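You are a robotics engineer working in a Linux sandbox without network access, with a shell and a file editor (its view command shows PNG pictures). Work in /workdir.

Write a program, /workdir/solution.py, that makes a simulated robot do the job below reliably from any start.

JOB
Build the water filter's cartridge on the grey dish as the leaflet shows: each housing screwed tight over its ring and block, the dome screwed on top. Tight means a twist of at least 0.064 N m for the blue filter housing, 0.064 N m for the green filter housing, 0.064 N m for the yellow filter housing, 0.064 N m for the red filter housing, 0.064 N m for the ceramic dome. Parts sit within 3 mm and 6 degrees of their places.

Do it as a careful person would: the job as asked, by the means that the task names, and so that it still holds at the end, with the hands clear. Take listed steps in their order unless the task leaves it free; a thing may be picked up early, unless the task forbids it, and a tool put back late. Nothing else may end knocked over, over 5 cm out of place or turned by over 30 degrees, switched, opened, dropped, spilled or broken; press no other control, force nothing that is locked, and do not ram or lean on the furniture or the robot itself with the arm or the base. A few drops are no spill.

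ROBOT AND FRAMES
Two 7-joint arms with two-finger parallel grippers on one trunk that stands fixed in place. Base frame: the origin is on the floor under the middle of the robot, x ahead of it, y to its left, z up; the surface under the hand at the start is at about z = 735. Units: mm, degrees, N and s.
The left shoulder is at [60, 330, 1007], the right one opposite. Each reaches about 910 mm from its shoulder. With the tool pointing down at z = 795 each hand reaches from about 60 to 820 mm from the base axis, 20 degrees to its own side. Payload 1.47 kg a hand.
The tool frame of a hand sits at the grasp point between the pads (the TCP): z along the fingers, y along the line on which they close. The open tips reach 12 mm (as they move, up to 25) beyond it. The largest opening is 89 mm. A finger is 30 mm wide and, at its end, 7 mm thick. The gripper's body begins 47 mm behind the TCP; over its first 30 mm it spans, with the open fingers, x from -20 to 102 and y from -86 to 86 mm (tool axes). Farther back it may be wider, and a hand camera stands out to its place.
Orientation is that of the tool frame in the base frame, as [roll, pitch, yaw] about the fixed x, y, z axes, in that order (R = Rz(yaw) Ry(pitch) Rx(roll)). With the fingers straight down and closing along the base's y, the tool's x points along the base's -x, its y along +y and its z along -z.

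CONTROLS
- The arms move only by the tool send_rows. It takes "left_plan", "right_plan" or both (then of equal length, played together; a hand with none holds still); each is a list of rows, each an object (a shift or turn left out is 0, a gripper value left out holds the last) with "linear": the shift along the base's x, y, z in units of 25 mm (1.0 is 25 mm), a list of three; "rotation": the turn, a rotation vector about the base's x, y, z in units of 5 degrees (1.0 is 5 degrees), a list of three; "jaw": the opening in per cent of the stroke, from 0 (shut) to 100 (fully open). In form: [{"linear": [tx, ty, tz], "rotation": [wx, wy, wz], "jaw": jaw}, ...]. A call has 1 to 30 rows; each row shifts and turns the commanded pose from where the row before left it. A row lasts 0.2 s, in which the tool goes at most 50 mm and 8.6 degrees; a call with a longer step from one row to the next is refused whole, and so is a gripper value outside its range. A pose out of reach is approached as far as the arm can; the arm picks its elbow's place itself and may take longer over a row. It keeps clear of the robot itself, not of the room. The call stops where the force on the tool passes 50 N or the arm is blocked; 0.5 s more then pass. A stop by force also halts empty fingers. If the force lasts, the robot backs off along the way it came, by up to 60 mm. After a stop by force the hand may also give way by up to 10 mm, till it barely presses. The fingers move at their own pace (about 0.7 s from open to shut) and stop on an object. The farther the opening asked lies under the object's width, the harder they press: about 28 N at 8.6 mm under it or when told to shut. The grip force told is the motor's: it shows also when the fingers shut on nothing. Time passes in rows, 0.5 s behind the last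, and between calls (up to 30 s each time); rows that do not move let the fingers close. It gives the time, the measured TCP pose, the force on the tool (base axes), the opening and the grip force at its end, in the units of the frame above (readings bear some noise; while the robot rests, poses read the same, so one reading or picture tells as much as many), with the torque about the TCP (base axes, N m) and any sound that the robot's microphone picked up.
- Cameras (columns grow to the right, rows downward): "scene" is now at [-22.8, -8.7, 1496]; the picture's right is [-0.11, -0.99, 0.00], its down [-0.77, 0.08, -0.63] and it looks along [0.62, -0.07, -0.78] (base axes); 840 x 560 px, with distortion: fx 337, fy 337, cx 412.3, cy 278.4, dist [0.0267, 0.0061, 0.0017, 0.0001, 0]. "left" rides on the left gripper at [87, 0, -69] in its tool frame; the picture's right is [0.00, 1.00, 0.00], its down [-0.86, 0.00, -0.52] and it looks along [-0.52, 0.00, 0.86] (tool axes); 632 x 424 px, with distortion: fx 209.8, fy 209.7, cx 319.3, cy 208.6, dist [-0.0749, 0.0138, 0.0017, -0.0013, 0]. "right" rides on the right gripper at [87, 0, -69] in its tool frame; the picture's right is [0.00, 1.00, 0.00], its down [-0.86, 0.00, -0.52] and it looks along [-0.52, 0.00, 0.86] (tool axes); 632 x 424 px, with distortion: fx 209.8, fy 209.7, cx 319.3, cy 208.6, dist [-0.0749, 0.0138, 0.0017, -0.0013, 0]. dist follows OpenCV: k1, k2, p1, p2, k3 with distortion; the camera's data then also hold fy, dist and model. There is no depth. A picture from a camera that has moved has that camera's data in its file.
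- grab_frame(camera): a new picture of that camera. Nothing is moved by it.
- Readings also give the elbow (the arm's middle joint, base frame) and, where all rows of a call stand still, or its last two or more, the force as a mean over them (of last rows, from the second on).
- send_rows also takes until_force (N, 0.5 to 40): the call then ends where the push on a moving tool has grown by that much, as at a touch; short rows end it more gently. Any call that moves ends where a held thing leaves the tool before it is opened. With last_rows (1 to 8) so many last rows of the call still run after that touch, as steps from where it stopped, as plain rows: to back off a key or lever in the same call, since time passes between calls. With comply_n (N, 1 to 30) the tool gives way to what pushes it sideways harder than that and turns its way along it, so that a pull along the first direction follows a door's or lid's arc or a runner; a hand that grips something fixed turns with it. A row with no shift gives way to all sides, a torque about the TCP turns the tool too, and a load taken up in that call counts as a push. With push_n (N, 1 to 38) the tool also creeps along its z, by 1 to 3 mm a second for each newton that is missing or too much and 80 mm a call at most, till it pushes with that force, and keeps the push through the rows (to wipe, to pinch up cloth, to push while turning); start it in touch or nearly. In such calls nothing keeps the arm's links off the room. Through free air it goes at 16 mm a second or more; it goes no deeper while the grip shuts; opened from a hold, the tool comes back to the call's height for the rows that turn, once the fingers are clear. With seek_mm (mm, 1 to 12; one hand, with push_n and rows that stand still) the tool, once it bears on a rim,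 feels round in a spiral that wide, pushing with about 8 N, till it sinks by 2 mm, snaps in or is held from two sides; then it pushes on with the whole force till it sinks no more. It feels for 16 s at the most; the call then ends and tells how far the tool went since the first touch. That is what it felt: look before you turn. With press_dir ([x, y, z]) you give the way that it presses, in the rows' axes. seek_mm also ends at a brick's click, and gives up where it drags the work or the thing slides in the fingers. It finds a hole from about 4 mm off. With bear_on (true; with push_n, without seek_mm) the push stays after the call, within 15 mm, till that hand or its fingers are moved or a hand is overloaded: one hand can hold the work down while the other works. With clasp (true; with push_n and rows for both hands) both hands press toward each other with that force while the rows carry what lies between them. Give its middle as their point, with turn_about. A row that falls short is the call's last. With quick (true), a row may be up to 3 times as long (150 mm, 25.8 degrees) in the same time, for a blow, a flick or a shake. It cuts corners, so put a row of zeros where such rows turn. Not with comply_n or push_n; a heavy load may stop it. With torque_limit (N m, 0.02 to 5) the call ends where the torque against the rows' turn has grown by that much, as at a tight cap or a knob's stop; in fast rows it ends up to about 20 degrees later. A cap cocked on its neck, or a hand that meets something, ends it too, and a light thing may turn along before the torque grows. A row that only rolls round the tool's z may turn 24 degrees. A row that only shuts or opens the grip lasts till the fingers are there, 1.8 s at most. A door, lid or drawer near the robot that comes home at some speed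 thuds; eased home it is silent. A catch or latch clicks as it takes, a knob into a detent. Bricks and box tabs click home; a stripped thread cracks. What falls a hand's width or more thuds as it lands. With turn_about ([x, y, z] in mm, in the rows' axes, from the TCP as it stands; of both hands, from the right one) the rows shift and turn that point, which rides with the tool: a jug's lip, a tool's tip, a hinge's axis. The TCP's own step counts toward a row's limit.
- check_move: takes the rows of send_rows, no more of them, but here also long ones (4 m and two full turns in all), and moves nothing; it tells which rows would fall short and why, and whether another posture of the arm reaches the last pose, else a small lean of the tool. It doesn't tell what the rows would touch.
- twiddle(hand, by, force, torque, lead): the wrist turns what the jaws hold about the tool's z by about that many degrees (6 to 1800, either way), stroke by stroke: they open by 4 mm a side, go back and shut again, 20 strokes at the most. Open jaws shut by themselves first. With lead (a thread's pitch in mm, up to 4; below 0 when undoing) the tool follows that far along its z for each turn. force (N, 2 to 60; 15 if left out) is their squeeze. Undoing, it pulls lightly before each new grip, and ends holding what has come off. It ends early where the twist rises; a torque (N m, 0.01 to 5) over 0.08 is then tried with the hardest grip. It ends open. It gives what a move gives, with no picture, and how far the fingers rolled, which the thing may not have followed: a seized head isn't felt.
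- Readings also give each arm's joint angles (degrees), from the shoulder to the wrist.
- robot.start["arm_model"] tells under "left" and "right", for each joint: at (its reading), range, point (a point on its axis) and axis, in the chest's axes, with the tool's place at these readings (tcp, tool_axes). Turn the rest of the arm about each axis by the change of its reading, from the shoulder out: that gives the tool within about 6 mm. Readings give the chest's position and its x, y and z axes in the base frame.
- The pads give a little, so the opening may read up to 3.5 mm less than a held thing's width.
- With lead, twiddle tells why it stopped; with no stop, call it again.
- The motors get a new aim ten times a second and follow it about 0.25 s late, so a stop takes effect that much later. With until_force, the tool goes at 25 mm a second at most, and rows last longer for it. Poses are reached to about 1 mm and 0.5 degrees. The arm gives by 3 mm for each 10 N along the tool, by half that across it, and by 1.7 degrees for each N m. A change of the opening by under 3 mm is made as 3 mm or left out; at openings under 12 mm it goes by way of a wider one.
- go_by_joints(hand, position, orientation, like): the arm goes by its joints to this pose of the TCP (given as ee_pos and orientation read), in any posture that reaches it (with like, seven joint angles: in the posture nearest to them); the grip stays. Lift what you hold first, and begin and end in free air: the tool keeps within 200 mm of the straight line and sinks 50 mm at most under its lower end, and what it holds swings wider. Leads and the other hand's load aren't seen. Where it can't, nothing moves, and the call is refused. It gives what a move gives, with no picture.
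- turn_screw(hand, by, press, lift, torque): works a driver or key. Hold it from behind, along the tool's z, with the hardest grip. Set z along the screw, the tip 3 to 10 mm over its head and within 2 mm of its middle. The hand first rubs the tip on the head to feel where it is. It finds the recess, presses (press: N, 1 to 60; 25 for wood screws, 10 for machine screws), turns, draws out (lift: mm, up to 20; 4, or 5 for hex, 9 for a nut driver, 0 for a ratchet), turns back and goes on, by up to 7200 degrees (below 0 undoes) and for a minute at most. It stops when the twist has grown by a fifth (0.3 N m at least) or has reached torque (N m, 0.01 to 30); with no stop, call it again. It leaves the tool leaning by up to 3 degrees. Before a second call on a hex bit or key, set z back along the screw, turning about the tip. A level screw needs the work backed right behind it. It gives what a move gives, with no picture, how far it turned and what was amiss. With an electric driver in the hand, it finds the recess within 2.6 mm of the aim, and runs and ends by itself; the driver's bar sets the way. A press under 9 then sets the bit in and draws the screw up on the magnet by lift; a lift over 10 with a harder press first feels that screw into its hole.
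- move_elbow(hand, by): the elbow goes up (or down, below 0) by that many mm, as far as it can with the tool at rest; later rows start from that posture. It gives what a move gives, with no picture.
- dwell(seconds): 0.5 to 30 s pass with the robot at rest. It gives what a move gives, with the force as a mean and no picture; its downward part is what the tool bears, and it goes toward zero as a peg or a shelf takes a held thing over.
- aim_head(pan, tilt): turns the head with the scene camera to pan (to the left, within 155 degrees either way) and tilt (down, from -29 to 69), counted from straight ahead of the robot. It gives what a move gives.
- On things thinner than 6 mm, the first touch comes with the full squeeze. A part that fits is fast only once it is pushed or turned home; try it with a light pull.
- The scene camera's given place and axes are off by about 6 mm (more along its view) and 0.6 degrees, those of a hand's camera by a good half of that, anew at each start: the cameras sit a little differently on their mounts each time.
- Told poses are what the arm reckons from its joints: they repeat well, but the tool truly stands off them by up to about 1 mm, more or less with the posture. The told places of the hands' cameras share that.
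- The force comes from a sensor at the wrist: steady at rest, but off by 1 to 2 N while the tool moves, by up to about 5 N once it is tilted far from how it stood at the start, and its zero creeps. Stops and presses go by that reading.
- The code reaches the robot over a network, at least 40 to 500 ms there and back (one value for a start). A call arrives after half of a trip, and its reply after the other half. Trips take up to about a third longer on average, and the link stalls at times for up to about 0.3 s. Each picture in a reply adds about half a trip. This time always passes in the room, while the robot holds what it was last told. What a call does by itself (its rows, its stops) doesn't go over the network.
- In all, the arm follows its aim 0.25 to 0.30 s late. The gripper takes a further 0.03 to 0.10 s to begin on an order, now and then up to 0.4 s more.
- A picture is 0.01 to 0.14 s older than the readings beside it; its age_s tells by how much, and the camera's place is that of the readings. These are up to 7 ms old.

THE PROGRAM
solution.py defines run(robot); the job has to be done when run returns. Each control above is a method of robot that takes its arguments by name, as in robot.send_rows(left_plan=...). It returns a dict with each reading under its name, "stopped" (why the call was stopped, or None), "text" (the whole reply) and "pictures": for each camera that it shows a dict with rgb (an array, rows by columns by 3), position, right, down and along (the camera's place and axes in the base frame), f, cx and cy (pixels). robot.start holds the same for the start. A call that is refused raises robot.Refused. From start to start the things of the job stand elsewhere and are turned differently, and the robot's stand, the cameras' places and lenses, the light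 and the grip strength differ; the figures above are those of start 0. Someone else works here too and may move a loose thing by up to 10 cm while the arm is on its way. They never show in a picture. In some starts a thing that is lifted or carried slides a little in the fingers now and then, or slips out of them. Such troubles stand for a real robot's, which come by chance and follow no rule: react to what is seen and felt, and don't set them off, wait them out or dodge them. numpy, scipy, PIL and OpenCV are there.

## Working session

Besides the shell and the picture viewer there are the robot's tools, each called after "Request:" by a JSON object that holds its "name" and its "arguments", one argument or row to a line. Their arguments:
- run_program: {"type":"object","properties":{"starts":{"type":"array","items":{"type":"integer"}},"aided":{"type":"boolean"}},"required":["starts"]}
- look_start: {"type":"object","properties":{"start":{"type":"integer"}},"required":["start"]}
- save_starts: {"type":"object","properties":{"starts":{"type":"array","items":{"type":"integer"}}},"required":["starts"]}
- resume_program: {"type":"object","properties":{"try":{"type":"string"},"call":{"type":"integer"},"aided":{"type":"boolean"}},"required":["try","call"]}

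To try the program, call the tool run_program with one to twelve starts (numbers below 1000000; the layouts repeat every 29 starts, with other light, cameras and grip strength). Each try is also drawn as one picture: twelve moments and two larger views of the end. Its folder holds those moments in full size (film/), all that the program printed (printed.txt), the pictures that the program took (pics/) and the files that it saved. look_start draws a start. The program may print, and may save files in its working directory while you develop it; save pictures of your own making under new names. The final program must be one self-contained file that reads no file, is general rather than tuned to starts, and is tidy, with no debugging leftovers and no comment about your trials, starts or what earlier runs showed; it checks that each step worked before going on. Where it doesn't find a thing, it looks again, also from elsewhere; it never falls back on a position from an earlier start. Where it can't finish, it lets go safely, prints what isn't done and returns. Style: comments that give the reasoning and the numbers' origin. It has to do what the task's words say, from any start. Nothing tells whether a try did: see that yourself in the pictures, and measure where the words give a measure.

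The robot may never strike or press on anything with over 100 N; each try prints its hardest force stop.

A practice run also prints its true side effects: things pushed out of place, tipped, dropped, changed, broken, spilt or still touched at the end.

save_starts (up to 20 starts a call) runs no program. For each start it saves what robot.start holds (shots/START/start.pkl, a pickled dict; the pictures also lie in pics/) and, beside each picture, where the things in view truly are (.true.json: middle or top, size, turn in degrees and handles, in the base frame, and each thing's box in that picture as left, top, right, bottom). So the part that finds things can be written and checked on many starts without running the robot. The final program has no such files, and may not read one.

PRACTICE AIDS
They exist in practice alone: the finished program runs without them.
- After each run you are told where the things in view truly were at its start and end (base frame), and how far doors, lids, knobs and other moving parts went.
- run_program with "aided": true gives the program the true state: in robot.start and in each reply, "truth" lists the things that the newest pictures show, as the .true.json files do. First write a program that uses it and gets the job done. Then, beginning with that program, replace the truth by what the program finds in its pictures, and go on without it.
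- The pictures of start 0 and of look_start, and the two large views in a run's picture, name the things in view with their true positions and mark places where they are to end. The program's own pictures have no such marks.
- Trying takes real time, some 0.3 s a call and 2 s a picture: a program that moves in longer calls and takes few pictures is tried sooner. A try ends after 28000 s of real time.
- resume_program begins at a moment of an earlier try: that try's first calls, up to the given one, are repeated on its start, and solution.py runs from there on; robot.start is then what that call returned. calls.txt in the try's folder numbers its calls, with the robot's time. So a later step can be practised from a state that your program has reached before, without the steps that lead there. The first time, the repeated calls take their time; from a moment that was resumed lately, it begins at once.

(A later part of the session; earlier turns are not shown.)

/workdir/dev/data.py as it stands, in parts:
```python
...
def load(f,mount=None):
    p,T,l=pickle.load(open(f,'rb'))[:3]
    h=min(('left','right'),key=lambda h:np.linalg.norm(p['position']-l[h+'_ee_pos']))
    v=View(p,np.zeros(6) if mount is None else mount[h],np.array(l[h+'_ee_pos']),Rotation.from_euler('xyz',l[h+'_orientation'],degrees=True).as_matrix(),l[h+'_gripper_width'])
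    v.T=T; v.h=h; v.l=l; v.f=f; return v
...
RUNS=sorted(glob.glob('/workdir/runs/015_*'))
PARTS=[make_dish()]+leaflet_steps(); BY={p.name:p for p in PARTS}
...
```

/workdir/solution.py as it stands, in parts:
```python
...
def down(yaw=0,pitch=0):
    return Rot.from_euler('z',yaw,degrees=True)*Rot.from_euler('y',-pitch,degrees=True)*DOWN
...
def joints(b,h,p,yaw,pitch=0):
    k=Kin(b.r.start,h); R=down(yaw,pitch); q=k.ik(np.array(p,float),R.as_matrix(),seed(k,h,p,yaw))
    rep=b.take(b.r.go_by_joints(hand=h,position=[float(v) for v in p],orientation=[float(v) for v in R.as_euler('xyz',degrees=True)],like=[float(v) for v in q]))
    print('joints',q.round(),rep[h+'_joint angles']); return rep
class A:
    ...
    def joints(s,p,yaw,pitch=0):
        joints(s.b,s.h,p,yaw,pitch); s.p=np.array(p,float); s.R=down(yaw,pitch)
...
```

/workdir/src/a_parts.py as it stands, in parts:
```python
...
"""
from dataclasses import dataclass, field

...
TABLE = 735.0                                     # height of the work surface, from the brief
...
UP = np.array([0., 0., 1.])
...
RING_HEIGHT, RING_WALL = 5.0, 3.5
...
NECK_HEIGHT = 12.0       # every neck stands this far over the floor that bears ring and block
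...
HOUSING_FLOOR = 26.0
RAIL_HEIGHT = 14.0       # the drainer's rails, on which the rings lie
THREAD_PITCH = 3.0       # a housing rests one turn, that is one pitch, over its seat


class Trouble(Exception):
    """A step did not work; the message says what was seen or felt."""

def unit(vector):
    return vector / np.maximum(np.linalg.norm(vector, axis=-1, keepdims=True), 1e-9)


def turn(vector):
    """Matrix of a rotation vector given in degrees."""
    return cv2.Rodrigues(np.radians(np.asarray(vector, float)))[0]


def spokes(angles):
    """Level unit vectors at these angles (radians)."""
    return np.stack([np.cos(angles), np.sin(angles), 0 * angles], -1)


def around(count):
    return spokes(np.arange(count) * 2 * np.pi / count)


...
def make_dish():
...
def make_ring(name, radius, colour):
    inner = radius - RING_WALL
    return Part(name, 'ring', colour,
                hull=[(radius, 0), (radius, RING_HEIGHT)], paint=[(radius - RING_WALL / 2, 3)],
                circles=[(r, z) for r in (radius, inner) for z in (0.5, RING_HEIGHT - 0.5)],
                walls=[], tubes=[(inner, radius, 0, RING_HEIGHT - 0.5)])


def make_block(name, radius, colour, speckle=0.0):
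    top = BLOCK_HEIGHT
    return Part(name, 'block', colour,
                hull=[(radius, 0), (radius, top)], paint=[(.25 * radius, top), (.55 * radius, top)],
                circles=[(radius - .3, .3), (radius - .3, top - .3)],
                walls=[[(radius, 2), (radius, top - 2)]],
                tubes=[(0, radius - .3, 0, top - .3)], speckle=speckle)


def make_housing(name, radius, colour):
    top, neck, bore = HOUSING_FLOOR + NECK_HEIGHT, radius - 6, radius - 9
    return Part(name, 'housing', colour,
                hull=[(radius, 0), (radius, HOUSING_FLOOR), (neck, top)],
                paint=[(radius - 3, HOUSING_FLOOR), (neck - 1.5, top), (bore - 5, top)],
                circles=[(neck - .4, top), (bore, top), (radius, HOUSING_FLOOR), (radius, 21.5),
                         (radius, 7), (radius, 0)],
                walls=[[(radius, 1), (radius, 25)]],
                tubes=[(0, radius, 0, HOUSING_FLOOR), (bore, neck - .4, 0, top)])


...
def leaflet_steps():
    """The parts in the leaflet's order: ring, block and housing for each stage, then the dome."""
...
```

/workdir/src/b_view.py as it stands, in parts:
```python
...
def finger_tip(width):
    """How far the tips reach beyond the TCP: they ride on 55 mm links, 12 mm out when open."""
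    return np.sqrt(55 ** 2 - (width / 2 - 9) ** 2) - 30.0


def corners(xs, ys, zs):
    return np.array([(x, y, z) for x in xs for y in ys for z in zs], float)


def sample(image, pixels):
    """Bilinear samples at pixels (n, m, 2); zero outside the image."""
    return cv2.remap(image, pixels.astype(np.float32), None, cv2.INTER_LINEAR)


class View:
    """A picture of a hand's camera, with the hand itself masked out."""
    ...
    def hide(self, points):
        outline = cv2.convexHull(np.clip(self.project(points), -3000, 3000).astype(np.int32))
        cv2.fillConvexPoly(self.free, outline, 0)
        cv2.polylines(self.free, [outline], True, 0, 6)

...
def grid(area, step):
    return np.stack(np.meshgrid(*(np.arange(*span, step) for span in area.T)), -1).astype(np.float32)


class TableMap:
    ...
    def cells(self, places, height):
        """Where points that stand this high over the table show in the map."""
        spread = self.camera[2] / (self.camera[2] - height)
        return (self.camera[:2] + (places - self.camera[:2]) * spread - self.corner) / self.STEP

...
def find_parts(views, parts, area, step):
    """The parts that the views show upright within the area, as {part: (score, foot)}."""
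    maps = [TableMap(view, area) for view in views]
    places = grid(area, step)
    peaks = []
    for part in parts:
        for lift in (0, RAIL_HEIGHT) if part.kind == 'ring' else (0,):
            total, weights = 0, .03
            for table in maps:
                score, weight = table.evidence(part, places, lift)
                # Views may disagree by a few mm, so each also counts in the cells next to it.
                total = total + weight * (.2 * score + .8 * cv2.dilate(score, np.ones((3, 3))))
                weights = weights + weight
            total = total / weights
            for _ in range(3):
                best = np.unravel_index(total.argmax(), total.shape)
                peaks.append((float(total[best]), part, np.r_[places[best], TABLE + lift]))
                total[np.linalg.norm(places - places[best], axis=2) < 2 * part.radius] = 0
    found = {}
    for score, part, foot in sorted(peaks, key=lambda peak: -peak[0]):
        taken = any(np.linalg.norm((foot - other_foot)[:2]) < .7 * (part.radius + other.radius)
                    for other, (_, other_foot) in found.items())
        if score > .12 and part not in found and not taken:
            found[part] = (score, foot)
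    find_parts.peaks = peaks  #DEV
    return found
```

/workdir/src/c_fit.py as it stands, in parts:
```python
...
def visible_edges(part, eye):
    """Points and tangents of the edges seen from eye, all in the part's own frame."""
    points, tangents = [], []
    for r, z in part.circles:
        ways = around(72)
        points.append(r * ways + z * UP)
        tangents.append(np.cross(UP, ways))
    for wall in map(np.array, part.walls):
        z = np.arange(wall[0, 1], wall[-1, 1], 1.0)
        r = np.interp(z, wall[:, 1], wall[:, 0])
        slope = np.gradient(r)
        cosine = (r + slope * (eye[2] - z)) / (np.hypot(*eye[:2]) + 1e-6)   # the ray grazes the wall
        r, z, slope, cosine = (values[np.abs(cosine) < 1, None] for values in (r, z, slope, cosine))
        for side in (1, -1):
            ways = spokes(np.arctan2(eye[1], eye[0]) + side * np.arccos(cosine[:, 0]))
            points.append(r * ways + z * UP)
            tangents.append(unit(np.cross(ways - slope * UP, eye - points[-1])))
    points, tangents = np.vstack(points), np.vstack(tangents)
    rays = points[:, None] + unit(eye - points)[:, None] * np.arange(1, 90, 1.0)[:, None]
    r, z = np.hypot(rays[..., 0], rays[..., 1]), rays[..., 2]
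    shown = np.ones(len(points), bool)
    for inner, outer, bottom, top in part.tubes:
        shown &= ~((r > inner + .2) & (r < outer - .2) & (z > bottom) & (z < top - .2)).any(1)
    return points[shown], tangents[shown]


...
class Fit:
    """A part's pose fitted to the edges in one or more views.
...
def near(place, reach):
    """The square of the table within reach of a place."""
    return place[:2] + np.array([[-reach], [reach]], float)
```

View /workdir/pics/m1.png

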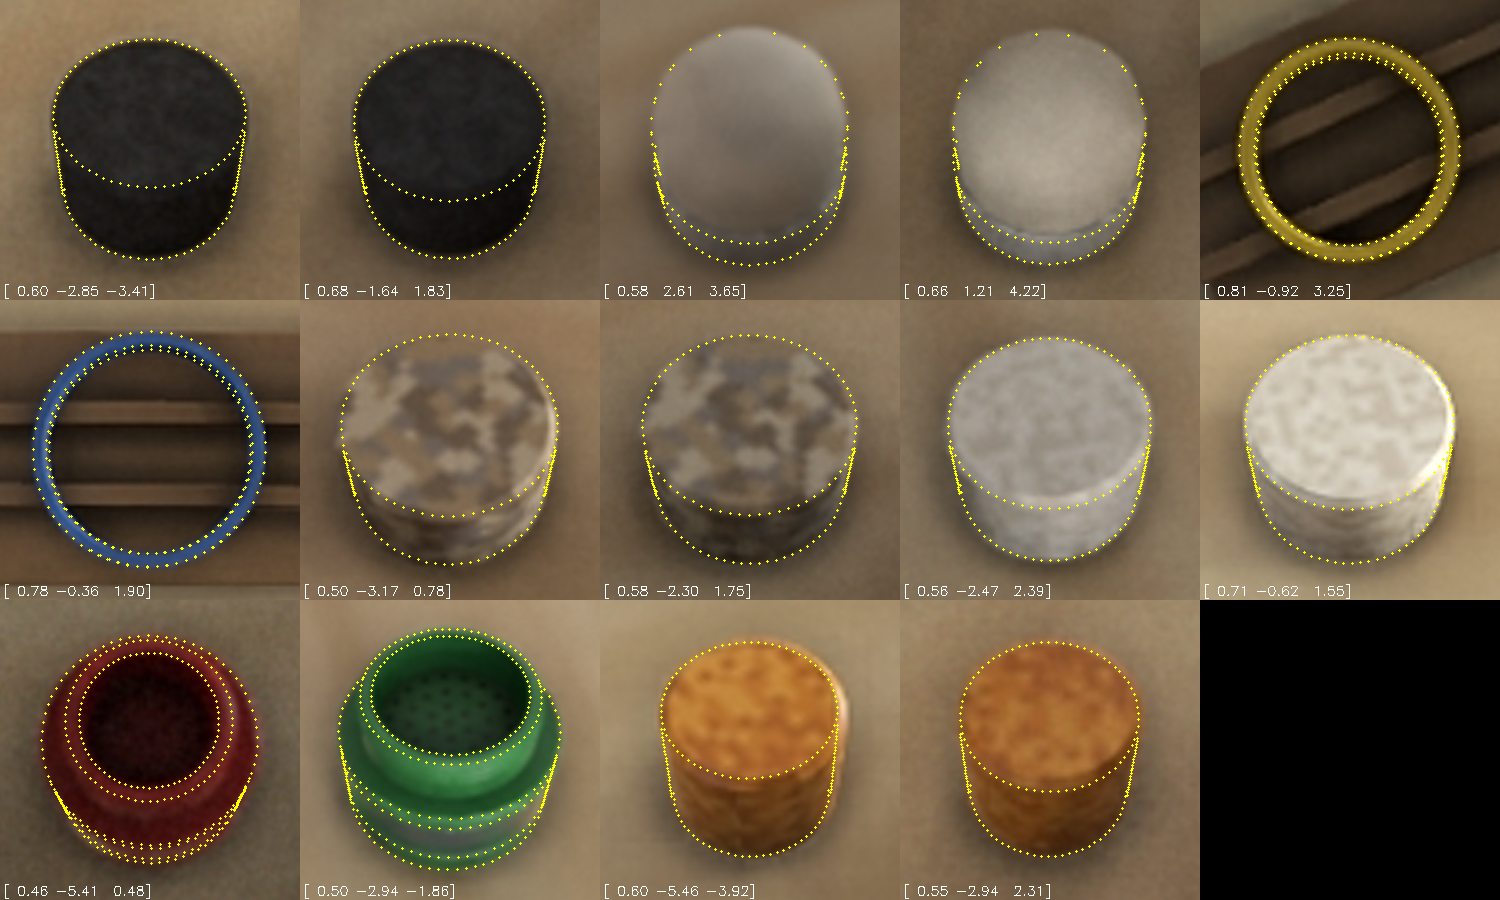

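```bash
cd /workdir && python3 - <<'E'
f='src/a_parts.py'; s=open(f).read()
s=s.replace("circles=[(radius - .3, .3), (radius - .3, top - .3)],","circles=[(radius - .4, .5), (radius - .6, top - .5)],").replace("tubes=[(0, radius - .3, 0, top - .3)]","tubes=[(0, radius - .6, 0, top - .5)]")
s=s.replace("""circles=[(neck - .4, top), (bore, top), (radius, HOUSING_FLOOR), (radius, 21.5),
                         (radius, 7), (radius, 0)],""","""circles=[(neck - .7, 37.9), (bore - .3, 37.7), (radius - .4, 25.8),
                         (radius - .1, 21.5), (radius - .1, 6.3), (radius - .1, 0)],""").replace("walls=[[(radius, 1), (radius, 25)]],","walls=[[(radius - .1, 1), (radius - .1, 25)]],").replace("tubes=[(0, radius, 0, HOUSING_FLOOR), (bore, neck - .4, 0, top)]","tubes=[(0, radius - .3, 0, 25.8), (bore - .3, neck - .7, 0, 37.8)]")
s=s.replace("""circles=[(r, z) for r in (radius, inner) for z in (0.5, RING_HEIGHT - 0.5)],
                walls=[], tubes=[(inner, radius, 0, RING_HEIGHT - 0.5)])""","""circles=[(r, z) for r in (radius, inner) for z in (0.6, RING_HEIGHT - 0.6)],
                walls=[], tubes=[(inner, radius, 0.6, RING_HEIGHT - 0.5)])""")
open(f,'w').write(s)
f='src/c_fit.py'; s=open(f).read()
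s=s.replace("""    rays = points[:, None] + unit(eye - points)[:, None] * np.arange(1, 90, 1.0)[:, None]
""","""    # A ring is too plain to show its creases: only those with nothing of it behind them count.
    depths = np.arange(-5 if part.kind == 'ring' else 1, 90, 1.0)
    rays = points[:, None] + unit(eye - points)[:, None] * depths[:, None]
""")
s=s.replace("""        z = np.arange(wall[0, 1], wall[-1, 1], 1.0)
        r = np.interp(z, wall[:, 1], wall[:, 0])
        slope = np.gradient(r)
""","""        run = np.r_[0, np.linalg.norm(np.diff(wall, axis=0), axis=1).cumsum()]
        r, z = (np.interp(np.arange(0, run[-1], 1.0), run, values) for values in wall.T)
        slope = np.gradient(r) / np.gradient(z)
""")
open(f,'w').write(s)
f='src/b_view.py'; s=open(f).read()
s=s.replace("    find_parts.peaks = peaks  #DEV\n","")
s+='''

def find_leaflet(views):
    """Middle of the leaflet's foot line: where its outline has paper inside and wood outside."""
    places = grid(np.array([[560., -480.], [920., 480.]]), 4)
    spots = []
    for inset in (-18, -10, -4, 4, 10, 18):
        rise = max(inset, 0)
        spots += [(inset + rise * (LEAFLET_SLOPE - 1), y, rise, inset) for y in range(-190, 191, 20)]
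        spots += [(z * LEAFLET_SLOPE, side * (LEAFLET_HALF - inset), z, inset)
                  for z in range(5, 70, 10) for side in (1, -1)]
    total = 0
    for table in (TableMap(view, WORK_AREA) for view in views):
        # Neutral paper lies about 0.15 from the wood, towards less red and more blue.
        paper = (np.clip(table.colour[..., :2] @ np.float32([-.5, .86]) / .12, 0, 1) - .5) * table.free
        for x, y, z, inset in spots:
            total = total + np.sign(inset) * sample(paper, table.cells(places + [x, y], z))
    return np.r_[places[np.unravel_index(total.argmax(), total.shape)], TABLE]
'''
open(f,'w').write(s)
f='src/a_parts.py'; s=open(f).read()
s=s.replace("""over its seat
""","""over its seat

# The leaflet is an A3 sheet on a prop, leaning back by 27 degrees.
LEAFLET_HALF, LEAFLET_HEIGHT, LEAFLET_DEPTH, LEAFLET_SLOPE = 210.0, 265.0, 193.0, 0.505
""",1)
open(f,'w').write(s)
E
cat > src/d_arm.py <<'E'


# ------------------------------------------------------------------------------------- the arms

def wrapped(angle):
    return (angle + 180) % 360 - 180


def rotation_vector(matrix):
    return Rotation.from_matrix(matrix).as_rotvec(degrees=True)


def tool_axes(heading, lean):
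    """Fingers down with the camera standing out towards heading; lean points them that way too."""
    way, lean = spokes(np.radians(heading)), np.radians(lean)
    x, z = way * np.cos(lean) + UP * np.sin(lean), way * np.sin(lean) - UP * np.cos(lean)
    return np.column_stack([x, np.cross(z, x), z])


def heading_of(tool):
    return np.degrees(np.arctan2(tool[0, 1], -tool[1, 1]))


def angle_between(first, second):
    return np.degrees(np.arccos(np.clip(first @ second, -1, 1)))


class Arm:
    """One arm with its camera. Rows are relative, so it keeps track of the pose that was asked."""
    # Link lengths read from the arm model; the wrist joint lies behind the TCP and off its axis.
    UPPER_ARM, FOREARM, WRIST_BEHIND, WRIST_ASIDE = 298.0, 351.0, 247.0, 76.0
    TWIST_LIMIT = 150.0       # the last joint ends at 175 degrees

    def __init__(self, robot, side):
        self.robot, self.side = robot, side
        self.sign = 1 if side == 'left' else -1
        self.shoulder = np.add(robot.start['arm_model'][side]['point'][0], robot.start['chest position'])
        self.mount = np.zeros(6)
        self.read(robot.start)
        self.aim, self.aim_tool = self.tcp, self.tool

    def read(self, reply):
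        self.tcp = np.array(reply[f'{self.side}_ee_pos'], float)
        self.tool = Rotation.from_euler('xyz', reply[f'{self.side}_orientation'], degrees=True).as_matrix()
        self.width = reply[f'{self.side}_gripper_width']
        self.force = np.array(reply[f'{self.side}_ft_force'], float)
        self.torque = np.array(reply[f'{self.side}_torque'], float)
        self.joints = np.array(reply[f'{self.side}_joint angles'], float)

    def bearing(self, place):
        return np.degrees(np.arctan2(*(place - self.shoulder)[1::-1]))

    def twist(self, tcp, tool):
        """About the angle of the last joint, which is zero with the camera away from the shoulder."""
        return wrapped(heading_of(tool) - self.bearing(tcp))

    def wrist(self, tcp, tool):
        flange = tcp - self.WRIST_BEHIND * tool[:, 2]
        outward = (tcp - self.shoulder) * [1, 1, 0]
        return flange - self.WRIST_ASIDE * unit(outward - (outward @ tool[:, 2]) * tool[:, 2])

    def spare_reach(self, tcp, tool):
        """How far the pose is from a stretched or a folded arm; below zero it is out of reach."""
        span = np.linalg.norm(self.wrist(tcp, tool) - self.shoulder)
        return min(self.UPPER_ARM + self.FOREARM - 8 - span, span - 170)

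    def within_reach(self, tcp, tool):
        """The place, drawn towards the shoulder as far as is needed to reach it."""
        while self.spare_reach(tcp, tool) < 0 and np.linalg.norm((tcp - self.shoulder)[:2]) > 450:
            tcp = tcp + 3 * unit((self.shoulder - tcp) * [1, 1, 0])
        return tcp

    def body(self, tcp, tool, width):
        """Hand and forearm as balls: their middles and radii."""
        gap, tip = width / 2, finger_tip(width)
        skin = np.vstack([corners((-15, 0, 15), (-gap - 7, -gap, gap, gap + 7), (tip,)),
                          corners((-15, 0, 15), (-gap - 13, gap + 13), (tip - 8, tip - 24)),
                          corners((-18, 18), (-gap - 24, gap + 24), (tip - 42,)),
                          corners((-20, 20), (-86, -43, 0, 43, 86), (-47, -77)),
                          corners((60, 102), (-45, 0, 45), (-47, -77, -110))])
        wrist = self.wrist(tcp, tool)
        inward, span = unit(self.shoulder - wrist), np.linalg.norm(self.shoulder - wrist)
        cosine = np.clip((span ** 2 + self.FOREARM ** 2 - self.UPPER_ARM ** 2)
                         / (2 * span * self.FOREARM), -1, 1)
        to_elbow = cosine * inward + np.sqrt(1 - cosine ** 2) * unit(UP - inward[2] * inward)
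        links = np.vstack([tcp - np.outer((130, 170, 210, 250), tool[:, 2]),
                           wrist + np.outer(np.arange(0, self.FOREARM, 40), to_elbow)])
        return (np.vstack([tcp + skin @ tool.T, links]),
                np.r_[np.zeros(len(skin)), np.full(len(links), 62.0)])

    def path(self, start, goal, step=40.0):
        """Poses on the straight way, turning the way round that the last joint allows."""
        (first, first_tool), (last, last_tool) = start, goal
        swing = (self.twist(*goal) - self.twist(*start) + self.bearing(last) - self.bearing(first)) * UP
        tilt = rotation_vector(turn(-swing) @ last_tool @ first_tool.T)
        count = int(np.ceil(max(np.linalg.norm(last - first) / step,
                                np.linalg.norm(swing + tilt) / 8, 1e-6)))     # a row turns 8.6 at most
        return [(first + (last - first) * share, turn(swing * share) @ turn(tilt * share) @ first_tool)
                for share in np.arange(1, count + 1) / count]

    def send(self, rows, **options):
        reply = self.robot.send_rows(**{f'{self.side}_plan': rows}, **options)
        self.read(reply)
        return reply['stopped']

    def follow(self, poses, **options):
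        """Go through the poses. Returns why the arm stopped on the way, or None."""
        for begin in range(0, len(poses), 30):
            rows = []
            for tcp, tool in poses[begin:begin + 30]:
                rows.append({'linear': ((tcp - self.aim) / 25).tolist(),
                             'rotation': (rotation_vector(tool @ self.aim_tool.T) / 5).tolist()})
                self.aim, self.aim_tool = tcp, tool
            stopped = self.send(rows, **options)
            if stopped:
                self.aim, self.aim_tool = self.tcp, self.tool
                return stopped
        return None

    def go(self, *goals):
        """Go through free air by way of these poses."""
        starts = ((self.aim, self.aim_tool),) + goals
        stopped = self.follow([pose for leg in zip(starts, goals) for pose in self.path(*leg)])
        if stopped:
            raise Trouble(f'the {self.side} arm was stopped: {stopped}')
        if np.linalg.norm(self.tcp - self.aim) > 4:
            self.send([{}] * 3)
        if np.linalg.norm(self.tcp - self.aim) > 4:
            self.aim, self.aim_tool = self.tcp, self.tool
            raise Trouble(f'the {self.side} arm did not reach its pose')

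    def rise(self, height):
        self.go((self.within_reach(self.aim + height * UP, self.aim_tool), self.aim_tool))

    def feel(self, tcp, force, step):
        """Go slowly towards tcp; true if the hand met something on the way."""
        start, tool = self.aim, self.aim_tool
        stopped = self.follow(self.path((start, tool), (tcp, tool), step), until_force=force)
        if stopped:       # after a touch the asked pose stays on the line
            way = unit(tcp - start)
            self.aim, self.aim_tool = start + way * (way @ (self.tcp - start)), tool
        return bool(stopped)

    def set_posture(self, tcp, tool):
        """Go by the joints to this pose with the elbow up, which rows do not keep."""
        like = [-self.sign * self.bearing(tcp), 25, 0, 95, 0, 60, self.sign * self.twist(tcp, tool)]
        self.read(self.robot.go_by_joints(
            hand=self.side, position=tcp.tolist(), like=[float(angle) for angle in like],
            orientation=Rotation.from_matrix(tool).as_euler('xyz', degrees=True).tolist()))
        self.aim, self.aim_tool = tcp, tool

    def rest_pose(self):
        """Beside the work, out of the other arm's way."""
        return np.array([330., 520. * self.sign, 1000.]), tool_axes(35 * self.sign, 0)

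    def jaw(self, width):
        self.send([{'jaw': float(np.clip(width / .89, 0, 100))}])

    def look(self):
        self.send([{}])      # a picture is older than its readings, so come fully to rest first
        shot = self.robot.grab_frame(camera=self.side)['pictures'][self.side]
        return View(shot, self.mount, self.tcp, self.tool, self.width)
E
cat > src/e_job.py <<'E'


# -------------------------------------------------------------------------------------- the job

LEANS = (0, 12, 24, 35, 45)      # a leaning hand reaches farther
RING_LEAN = 33
HOVER = 55.0                     # over a grip: the tips clear the tallest part, and the view is close


def grip_width(part):
    return RING_WALL if part.kind == 'ring' else 2 * part.radius


def open_width(part):
    return grip_width(part) + 12.5


def grip_pose(part, foot, heading, lean, side=0):
    """The tool's pose for gripping an upright part.

    A ring squashed across creeps out, so its wall is pinched (on the given side) with the lowest
    corners of leaning fingers. A block is held so high that the tips stay over the neck."""
    lowest = {'ring': -0.5, 'block': NECK_HEIGHT + 2, 'housing': 4.0, 'dome': 3.0}[part.kind]
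    across = -13 * min(lean / RING_LEAN, 1)      # where the part's side crosses the tips' edge
    tool = tool_axes(heading, lean)
    touch = foot + (lowest + (15 + across) * np.sin(np.radians(lean))) * UP
    aside = side * (part.radius - RING_WALL / 2)
    return touch - tool @ [across, aside, finger_tip(grip_width(part))], tool


@dataclass
class Hold:
    """A part in the fingers: its foot and axis in the tool's frame, and the opening it keeps."""
    part: Part
    foot: np.ndarray
    axis: np.ndarray
    width: float

    def pose_for(self, foot, heading):
        """The tool's pose that sets the part upright at foot."""
        x, y, z = self.axis
        tool = tool_axes(heading, np.degrees(np.arctan2(x, -z)))
        tool = turn(-np.degrees(np.arcsin(y)) * spokes(np.radians(heading))) @ tool
        return foot - tool @ self.foot, tool

    def frame(self, tool):
        """The part's axes in the room, with y about along the line on which the fingers close."""
        x = unit(np.cross([0, 1, 0], self.axis))
        return tool @ np.column_stack([x, np.cross(self.axis, x), self.axis])

    def skin(self, tcp, tool):
        rims = np.vstack([r * around(12) + z * UP for r, z in self.part.hull])
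        return tcp + tool @ self.foot + rims @ self.frame(tool).T


class Job:
    def __init__(self, robot):
        self.robot = robot
        self.arms = [Arm(robot, side) for side in ('left', 'right')]
        self.arm = None              # the one at work; the other rests
        self.hold = None
        self.dish, self.loose = make_dish(), leaflet_steps()
        self.built = [self.dish]
        self.base = self.dish        # the uppermost part that has a neck
        self.leaflet = None
        self.drainer = []
        self.failed_grips = []

    # ---- room for the arm

    def obstacles(self, skip):
        """What stands on the table, as upright cylinders: x, y, radius, top."""
        things = [(*part.foot[:2], part.radius, part.foot[2] + part.height)
                  for part in self.loose + self.built if part.foot is not None and part not in skip]
        if not any(part.kind == 'ring' for part in skip):
            things += [(*place, 50, TABLE + RAIL_HEIGHT) for place in self.drainer]
        return np.array(things).reshape(-1, 4)

    def distance(self, points, skip=()):
        """From each point to the nearest obstacle."""
        things = self.obstacles(skip)
        aside = np.linalg.norm(points[:, None, :2] - things[:, :2], axis=2) - things[:, 2]
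        gaps = np.maximum(aside, points[:, 2:] - things[:, 3]).min(1, initial=500)
        if self.leaflet is not None:
            x, y, z = (points - self.leaflet).T
            faces = [.89 * (z * LEAFLET_SLOPE - x), np.abs(y) - LEAFLET_HALF,
                     z - LEAFLET_HEIGHT, x - LEAFLET_DEPTH]
            gaps = np.minimum(gaps, np.max(faces, 0) - 10)      # it stands up to 2 degrees askew
        return gaps

    def clearance(self, arm, pose, width, skip=()):
        points, radii = arm.body(*pose, width)
        if self.hold:
            skin = self.hold.skin(*pose)
            points, radii = np.vstack([points, skin]), np.r_[radii, np.zeros(len(skin))]
        return (self.distance(points, skip) - radii).min()

    def awkwardness(self, arm, pose, width, skip):
        """Zero for a pose with room all round and well within reach, above 100 for a doubtful one."""
        tcp, tool = pose
        spare = min(arm.spare_reach(tcp, tool), arm.spare_reach(tcp + HOVER * UP, tool))
        lean = angle_between(tool[:, 2], -UP)
        if spare < 0 or abs(arm.twist(*pose)) > arm.TWIST_LIMIT - lean + 1:
            return np.inf
        room = self.clearance(arm, pose, width, skip)
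        return 2 * max(20 - spare, 0) + 2 * max(15 - room, 0) + 30 * max(4 - room, 0)

    def use(self, arm):
        if self.arm is not None and self.arm is not arm:
            self.travel(*self.arm.rest_pose())
        self.arm = arm

    def travel(self, tcp, tool):
        """Go up, across and down, as low as leaves 15 mm of room."""
        arm = self.arm
        for level in np.arange(min(arm.aim[2], tcp[2]), 1150, 15):
            ends = [(arm.within_reach(np.r_[place[:2], max(place[2], level)], axes), axes)
                    for place, axes in ((arm.aim, arm.aim_tool), (tcp, tool))]
            if all(self.clearance(arm, pose, arm.width) > 15 for pose in arm.path(*ends, 15)):
                break
        arm.go(*ends)
        if abs(arm.joints[2]) > 25:
            arm.set_posture(*ends[1])
        if np.linalg.norm(arm.aim - tcp) > .1:
            arm.go((tcp, tool))

    # ---- finding things

    def survey_views(self):
        """Four pictures from 350 mm up, with the cameras looking straight down."""
        views = []
        for arm in sorted(self.arms, key=lambda arm: arm is not self.arm):
            self.use(arm)
            for y in (350, 90):
                self.travel(np.array([590., arm.sign * y, 985.]), tool_axes(0, 28))
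                views.append(arm.look())
        return views

    def note_places(self, views, area, step):
        """Update where the dish and the loose parts stand; returns those that were seen."""
        found = find_parts(views, [self.dish] + self.loose, area, step)
        for part, (score, foot) in found.items():
            dev('seen', part, foot, score)  #DEV
            if part is not self.dish:
                part.foot = foot
        return found

    def calibrate(self, arm):
        """Find how the camera truly sits on the hand, from four different views of the dish."""
        self.use(arm)
        arm.jaw(89)
        views = []
        for _ in range(16):
            twist, lean, height = ((0, 0, 130), (-70, 0, 70), (0, 30, 85), (70, 0, 70))[len(views)]
            tcp, heading = self.dish.foot + height * UP, arm.bearing(self.dish.foot)
            tool = tool_axes(heading + twist, lean)
            if np.linalg.norm((tcp - arm.shoulder)[:2]) > 690:     # too far for upright fingers
                tcp, tool = tcp + 15 * UP, tool_axes(heading + .6 * twist, 30)
            elif arm.spare_reach(tcp, tool) < 0:
                tool = tool_axes(heading + twist, 0)
            tcp = arm.within_reach(tcp, tool)
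            while self.clearance(arm, (tcp, tool), 89) < 20:
                tcp = arm.within_reach(tcp + 10 * UP, tool)
            self.travel(tcp, tool)
            view = arm.look()
            found = find_parts([view], [self.dish], near(self.dish.foot, 130), 3)
            if not found:
                raise Trouble('the dish is not where it was seen')
            moved = np.linalg.norm(found[self.dish][1] - self.dish.foot) > 25
            self.dish.foot = found[self.dish][1]
            views = [] if moved else views + [view]
            if len(views) == 4:
                # The spreads are the brief's for a hand camera, more along its view.
                fit = Fit(views, self.dish, self.dish.foot, [20, 20, 0, 0, 0, 4, 4, 8, .3, .3, .3],
                          search=25)
                dev('cal', self.dish, fit.foot, fit.support, fit.mount)  #DEV
                if fit.support > .62:      # a true fit has 0.7 or more, a false one about 0.45
                    arm.mount[:], self.dish.foot = fit.mount, fit.foot
                    return
                views = []
        raise Trouble(f'the views of the {arm.side} camera do not agree')

    def prepare(self):
        for arm in self.arms:
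            arm.set_posture(*arm.rest_pose())
            arm.jaw(0)
        views = self.survey_views()
        self.leaflet = find_leaflet(views)
        found = find_parts(views, [self.dish], WORK_AREA, 4)
        if not found:
            raise Trouble('no dish in sight')
        self.dish.foot = found[self.dish][1]
        for arm in reversed(self.arms):
            self.calibrate(arm)
        self.leaflet = find_leaflet(views)       # the views share the mounts, now set right
        dev('leaflet', None, self.leaflet)  #DEV
        self.note_places(views, WORK_AREA, 3)
        self.drainer = [part.foot[:2] + (0, shift) for part in self.loose for shift in (-22, 22)
                        if part.kind == 'ring' and part.foot is not None]

    # ---- taking a part

    def choose_grip(self, part):
        """The arm, heading, lean and side that suit best."""
        ring = part.kind == 'ring'
        options = []
        for arm in self.arms:
            bearing = arm.bearing(part.foot)
            for lean in (RING_LEAN,) if ring else LEANS:
                seat = self.seat(part)
                onward = min(self.awkwardness(arm, grip_pose(part, seat, arm.bearing(seat) + twist, lean),
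                                              open_width(part), self.built + [part])
                             for twist in range(-90, 91, 30))
                for heading in range(-180, 180, 10):
                    for side in (1, -1) if ring else (0,):
                        pose = grip_pose(part, part.foot, heading, lean, side)
                        cost = (self.awkwardness(arm, pose, open_width(part), [part]) + min(onward, 100)
                                + lean + abs(wrapped(heading - bearing)) / 15
                                + np.linalg.norm(part.foot - arm.shoulder) / 50)
                        if ring and part.foot[2] > TABLE + 5:      # close between the drainer's rails
                            cost += min(abs(heading), 30)
                        options.append((cost, arm, heading, lean, side))
        cost, *grip = min(options, key=lambda option: option[0])
        dev('grip', part, None, cost, grip[0].side, grip[1:])  #DEV
        if cost == np.inf:
            raise Trouble('it is out of reach')
        return grip

    def take(self, part):
        for _ in range(4):
            if part.foot is None:
                self.note_places(self.survey_views(), WORK_AREA, 3)
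            if part.foot is None:
                raise Trouble('it is not in sight')
            arm, *grip = self.choose_grip(part)
            self.use(arm)
            arm.jaw(open_width(part))
            tcp, tool = grip_pose(part, part.foot, *grip)
            self.travel(tcp + HOVER * UP, tool)
            view = arm.look()
            expected = part.foot
            others = [other for other in self.loose + [self.dish]
                      if other.foot is not None and np.linalg.norm(other.foot - expected) < 200]
            score, part.foot = find_parts([view], others, near(expected, 120), 2).get(part, (0, None))
            if score < .25:
                part.foot = None
                continue
            fit = Fit([view], part, part.foot, [3, 3], search=3)
            part.foot = fit.foot
            dev('close', part, fit.foot, score, fit.support, fit=fit)  #DEV
            if np.linalg.norm(part.foot - expected) < 10:
                break
        else:
            raise Trouble('it does not stay in one place')
        tcp, tool = grip_pose(part, part.foot, *grip)
        arm.go((tcp + (part.height + 8) * UP, tool))
        if arm.feel(tcp, 4, 5) and arm.tcp[2] - tcp[2] > 3:
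            raise Trouble('the fingers met something on the way down')
        self.grip(part)
        arm.rise(HOVER)
        self.check_hold()

    def grip(self, part):
        arm = self.arm
        arm.jaw(max(grip_width(part) - 7, 0))      # about 20 N
        if not (1.2 < arm.width < 7 if part.kind == 'ring' else -4 < arm.width - grip_width(part) < 2):
            raise Trouble(f'the fingers shut to {arm.width:.1f} mm')
        self.hold = Hold(part, (part.foot - arm.tcp) @ arm.tool, part.axis @ arm.tool, arm.width)
        if part.kind != 'ring':
            self.hold.foot[1] = 0      # the fingers centre it
        part.foot = None

    def check_hold(self):
        if self.arm.width < self.hold.width - 2:
            self.hold = None
            raise Trouble('it slipped out of the fingers')

    # ---- setting it on the stack

    def seat(self, part):
        """Where the part's foot belongs."""
        floor = self.base.foot + (self.base.height - NECK_HEIGHT) * UP
        return floor + (RING_HEIGHT if part.kind == 'housing' else 0) * UP

    def neck_top(self):
        return self.base.foot + self.base.height * UP

    def measure_stack(self, view):
        """Update the stack's place from its uppermost neck and what already sits there."""
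        above = self.built[self.built.index(self.base) + 1:]
        floor = self.base.height - NECK_HEIGHT
        model = replace(self.base, tubes=self.base.tubes + [
            (inner, outer, bottom + floor, top + floor)
            for part in above for inner, outer, bottom, top in part.tubes],
            circles=self.base.circles + [(part.radius, floor + z) for part in above if part.kind == 'ring' for z in (.6, 4.4)])
        fit = Fit([view], model, self.base.foot, [5, 5], search=8)
        dev('stack', self.base, fit.foot, fit.support, fit=fit)  #DEV
        for part in self.built:
            part.foot = np.r_[fit.foot[:2], part.foot[2]]

    def measure_hold(self, view):
        arm, hold = self.arm, self.hold
        fit = Fit([view], hold.part, arm.tcp + arm.tool @ hold.foot, [3, 3, 1, 6, 6] if hold.part.kind == 'ring' else [3, 3, 0, 0, 0], hold.frame(arm.tool))
        dev('expect', hold.part, arm.tcp + arm.tool @ hold.foot)  #DEV
        dev('held', hold.part, fit.foot, fit.support, fit.state[3:5], fit=fit)  #DEV
        hold.foot, hold.axis = (fit.foot - arm.tcp) @ arm.tool, fit.axis @ arm.tool

    def set_on(self, part):
        arm, hold = self.arm, self.hold
        seat = self.seat(part)
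        wanted = arm.TWIST_LIMIT if part.kind in ('housing', 'dome') and hold.axis[2] < -.99 else 0
        twist = min(range(-140, 141, 10), key=lambda twist: abs(twist - wanted) / 15 + self.awkwardness(
            arm, hold.pose_for(seat, arm.bearing(seat) + twist), open_width(part), self.built))
        heading = arm.bearing(seat) + twist
        top = max(other.foot[2] + other.height for other in self.built)
        aside = 0 if part.kind == 'ring' else -40
        self.travel(*hold.pose_for(np.r_[seat[:2], top + 25] + aside * spokes(np.radians(heading)), heading))
        self.check_hold()
        view = arm.look()
        self.measure_hold(view)
        if part.kind != 'ring':
            view.hide(hold.skin(arm.tcp, arm.tool))
        self.measure_stack(view)
        seat = self.seat(part)
        seat = seat + dev_offset(part, arm)  #DEV
        arm.go(hold.pose_for(np.r_[seat[:2], top + 20], heading), hold.pose_for(np.r_[seat[:2], top + 4], heading))
        dev('over', part, arm.tcp + arm.tool @ hold.foot, arm.tcp - arm.aim)  #DEV
        tcp, tool = hold.pose_for(seat, heading)
        arm.feel(tcp - 3 * UP, 2 if part.kind == 'ring' else 6, 1.5)
        short = (arm.tcp - tcp)[2]
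        dev('touch', part, arm.tcp + arm.tool @ hold.foot, short, arm.force)  #DEV
        if part.kind != 'ring' and short > (1.5 if part.kind == 'block' else 4.5):
            arm.send([{}] * 3, push_n=10, seek_mm=4, press_dir=[0, 0, -1])
            arm.aim = arm.tcp
            dev('seek', part, arm.tcp + arm.tool @ hold.foot, arm.tcp - tcp, arm.force)  #DEV
        if part.kind in ('housing', 'dome'):
            part.foot = arm.tcp + arm.tool @ hold.foot
            self.screw(part)
        self.hold = None
        arm.jaw(open_width(part))
        arm.rise(HOVER)
        part.foot = self.seat(part)
        view = arm.look()
        fit = Fit([view], part, part.foot, [1, 1, 3, 5, 5])
        dev('done', part, fit.foot, fit.support, fit.foot - part.foot, fit.state[3:5], fit=fit)  #DEV

    def swing(self, part, angle, step, lead=0.0, **options):
        """Turn the hand clockwise about the stack, following the thread down."""
        arm, count = self.arm, int(np.ceil(abs(angle) / step))
        before = arm.twist(arm.tcp, arm.tool)
        poses = [(part.foot + turn(-done * UP) @ (arm.aim - part.foot) - lead * done / 360 * UP,
                  turn(-done * UP) @ arm.aim_tool) for done in angle * np.arange(1, count + 1) / count]
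        stopped = arm.follow(poses, **options)
        return before - arm.twist(arm.tcp, arm.tool), stopped

    def screw(self, part):
        arm, hold = self.arm, self.hold
        bearing = arm.bearing(part.foot)
        now = wrapped(heading_of(arm.tool) - bearing)
        limits = []
        for way in (-5, 5):
            twist = now
            while self.awkwardness(arm, hold.pose_for(part.foot, bearing + twist + way), open_width(part), self.built + [part]) < 45:
                twist += way
            limits.append(twist)
        turned = 0
        for _ in range(30):
            room = wrapped(heading_of(arm.tool) - bearing) - limits[0]
            if room < 10:
                arm.jaw(open_width(part))
                self.swing(part, -min(limits[1] - limits[0] - room, 200), 8)
                arm.jaw(grip_width(part) - 7)
                continue
            if arm.torque[2] > .06:
                done, stopped = self.swing(part, 3, 3)
            else:
                done, stopped = self.swing(part, room, 8 if turned < 250 else 4, THREAD_PITCH, torque_limit=.08)
            turned += done
            dev('screw', part, None, turned, bool(stopped), arm.torque, arm.force)  #DEV
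            if arm.torque[2] > .15:
                return
        raise Trouble('it does not come tight')

    def build(self):
        self.prepare()
        while self.loose:
            part = self.loose[0]
            self.take(part)
            self.set_on(part)
            self.built.append(self.loose.pop(0))
            if part.kind == 'housing':
                self.base = part
        self.use(None)


def run(robot):
    robot = Spy(robot)  #DEV
    Job(robot).build()
E
sed -i 's/from dataclasses import dataclass, field$/from dataclasses import dataclass, field, replace/' src/a_parts.py
cat > src/z_dev.py <<'E'


import pickle, time
np.set_printoptions(precision=1, suppress=True, floatmode='fixed', linewidth=200)
SPY = []
def fmt(v):
    return f'{v:.2f}' if isinstance(v, (float, np.floating)) else '[' + ' '.join(f'{x:.{1 if np.abs(v).max() > .6 else 2}f}' for x in v) + ']' if isinstance(v, np.ndarray) else str(v)
class Spy:
    def __init__(s, robot):
        s.r = robot; s.start = robot.start; s.Refused = robot.Refused; s.T = {}; s.last = robot.start; s.n = 0; s.h = 'left'; s.pic = 0
        s.log = open('log.txt', 'w', buffering=1); s.trace = open('trace.txt', 'w', buffering=1); SPY.append(s); s.t0 = time.time()
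    def __getattr__(s, name):
        def call(**kw):
            try: rep = getattr(s.r, name)(**kw)
            except s.Refused as e:
                print(s.n, name, 'REFUSED', e, file=s.log); raise
            s.n += 1
            s.h = 'left' if 'left_plan' in kw else 'right' if 'right_plan' in kw else kw.get('hand', s.h)
            tr = rep.get('truth') or []
            moved = []
            for t in (tr['things'] if isinstance(tr, dict) else tr):
                o = s.T.get(t['name']); s.T[t['name']] = t
                if o and (np.abs(np.subtract(o['centre'], t['centre'])).max() > 1.5 or abs(o['tilt'] - t['tilt']) > 1.5): moved.append(t)
            if 'left_ee_pos' in rep: s.last = rep
            l = s.last; h = s.h; R = Rotation.from_euler('xyz', l[h + '_orientation'], degrees=True).as_matrix()
            print(s.n, name[:4], len(kw.get(h + '_plan', [])), h[0], l['time_s'], l[h + '_ee_pos'], l[h + '_orientation'], 'F', l[h + '_ft_force'], 'T', l[h + '_torque'][2], 'w', l[h + '_gripper_width'], l[h + '_grip_force'], 'j3', l[h + '_joint angles'][2],
                  (rep.get('stopped') or '')[:150], *[f"| {t['name'][:14]} {t['centre']} tilt {t['tilt']} inhand {fmt((np.array(t['centre']) - l[h + '_ee_pos']) @ R)}" for t in moved], file=s.trace)
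            if 'seek_mm' in kw: print('   ', rep['text'][:400].replace('\n', ' '), {k: v for k, v in rep.items() if k not in s.start and k != 'truth'}, file=s.trace)
            if name == 'grab_frame':
                s.pic = s.n
                pickle.dump((rep['pictures'][kw['camera']], dict(s.T), {k: v for k, v in l.items() if k not in ('pictures', 'truth')}), open(f'p{s.n:04d}.pkl', 'wb'))
            return rep
        return call
def dev(tag, part, foot, *more, fit=None):
    if not SPY: return
    s = SPY[0]; l = s.last; text = ''
    t = s.T.get(part.name if part else tag)
    if t:
        true = np.array([*t['centre'][:2], t['foot_top_z'][0]], float)
        y = Rotation.from_euler('xyz', l[s.h + '_orientation'], degrees=True).as_matrix()[:, 1]; x = np.cross(UP, y)
        text = f"true {true.astype(int).tolist()} tilt {t['tilt']:.0f}" + ('' if foot is None else f' err {fmt(np.array([x, y, UP]) @ (foot - true))}')
    elif foot is not None: text = fmt(foot)
    print(s.n, f"{l['time_s']:.0f}s", tag, (part.name.split()[0] + ' ' + part.kind) if part else '', text, *map(fmt, more), file=s.log)
    if fit is not None:
        with open('fits.pkl', 'ab') as f: pickle.dump((s.pic, tag, dict(fit.part.__dict__), fit.state, fit.start_frame, fit.support), f)
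def dev_offset(part, arm):
    return np.zeros(3)
E
cat > dev/build.py <<'E'
import glob,sys
final=len(sys.argv)>1
s=''.join(open(f).read() for f in sorted(glob.glob('/workdir/src/[a-y]_*.py' if final else '/workdir/src/[a-z]_*.py')))
if final: s=''.join(l for l in s.splitlines(True) if '#DEV' not in l)
compile(s,'solution.py','exec'); open('/workdir/solution.py','w').write(s); print(len(s.splitlines()),'lines')
E
cat > dev/s7.py <<'E'
exec(open('dev/data.py').read())
M=pickle.load(open('dev/mounts.pkl','rb'))
for d in RUNS:
    V=[load(f,M[d]) for f in sorted(glob.glob(d+'/survey*'))]; t=load(d+'/cal_right3.pkl').T.get('leaflet')
    print(find_leaflet(V)[:2],t and (t['centre'][0]-96,t['centre'][1],t['yaw']),end='; ')
h=Hold(PARTS[1],np.array([1.,2,3]),unit(np.array([.5,.1,-.8])),3); p,R=h.pose_for(np.zeros(3),40); print(R@h.axis)
E
python3 dev/s7.py; python3 dev/build.py
```

```text
[ 800.00    4.00] (800.0, 5.0, -90.0); [ 796.00   96.00] (796.0, 97.0, -91.0); [ 844.00   16.00] (846.0, 16.0, -92.0); [796.00 -44.00] (794.0, -42.0, -91.0); [ 796.00   96.00] (796.0, 97.0, -91.0); [ 792.00   20.00] (793.0, 22.0, -91.0); [840.00 -32.00] (843.0, -32.0, -90.0); [ 792.00 -168.00] (792.0, -170.0, -90.0); [788.00 -16.00] (786.0, -14.0, -91.0); [ 780.00 -100.00] (783.0, -100.0, -90.0); [-0.00 -0.00  1.00]
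1043 lines
```

Request:
{"name": "run_program", "arguments": {
  "starts": [0],
  "aided": true
}}

```text
start 0: the program crashed; ended at 232 s after 134 calls; force stops 0; side effects: fc housing0 is still touched; picture: runs/016_start0/film.png
truly, at the start (base frame, mm): filter dish middle [521.0, 17.0, 749.0], turned -179.0 degrees; blue sealing ring middle [729.0, -255.0, 751.0], turned -90.0 degrees; mineral stone block middle [516.0, -167.0, 747.0], turned -7.0 degrees; green sealing ring middle [729.0, -80.0, 751.0], turned -90.0 degrees; coral sand block middle [818.0, -388.0, 747.0], turned -86.0 degrees; yellow sealing ring middle [729.0, -340.0, 751.0], turned -90.0 degrees; carbon block middle [696.0, -426.0, 747.0], turned -15.0 degrees; red sealing ring middle [729.0, -165.0, 751.0], turned -90.0 degrees; resin block middle [463.0, -297.0, 747.0], turned -24.0 degrees; blue filter housing middle [681.0, 52.0, 754.0], turned 41.0 degrees; green filter housing middle [689.0, 158.0, 754.0], turned 2.0 degrees; yellow filter housing middle [661.0, 296.0, 754.0], turned -82.0 degrees; red filter housing middle [509.0, 223.0, 754.0], turned -100.0 degrees; ceramic dome middle [604.0, -197.0, 756.0], turned -65.0 degrees
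truly, at the end (base frame, mm): filter dish middle [519.0, 19.0, 749.0], turned 156.0 degrees; blue sealing ring middle [519.0, 19.0, 753.0], turned -75.0 degrees; mineral stone block middle [518.0, 19.0, 763.0], turned -14.0 degrees; green sealing ring middle [729.0, -80.0, 751.0], turned -90.0 degrees; coral sand block middle [818.0, -388.0, 747.0], turned -86.0 degrees; yellow sealing ring middle [729.0, -340.0, 751.0], turned -90.0 degrees; carbon block middle [696.0, -426.0, 747.0], turned -15.0 degrees; red sealing ring middle [729.0, -165.0, 751.0], turned -90.0 degrees; resin block middle [463.0, -297.0, 747.0], turned -24.0 degrees; blue filter housing middle [519.0, 19.0, 775.0], turned 144.0 degrees; green filter housing middle [689.0, 158.0, 754.0], turned 2.0 degrees; yellow filter housing middle [661.0, 296.0, 754.0], turned -82.0 degrees; red filter housing middle [509.0, 223.0, 754.0], turned -100.0 degrees; ceramic dome middle [604.0, -197.0, 756.0], turned -65.0 degrees; wooden drainer middle [729.0, -210.0, 742.0], turned -90.0 degrees; leaflet middle [896.0, 5.0, 868.0], turned -90.0 degrees
Traceback (most recent call last):
  File "solution.py", line 996, in run
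    Job(robot).build()
    ~~~~~~~~~~~~~~~~^^
  File "solution.py", line 987, in build
    self.set_on(part)
    ~~~~~~~~~~~^^^^^^
  File "solution.py", line 936, in set_on
    self.screw(part)
    ~~~~~~~~~~^^^^^^
  File "solution.py", line 980, in screw
    raise Trouble('it does not come tight')
<run_path>.Trouble: it does not come tight
```

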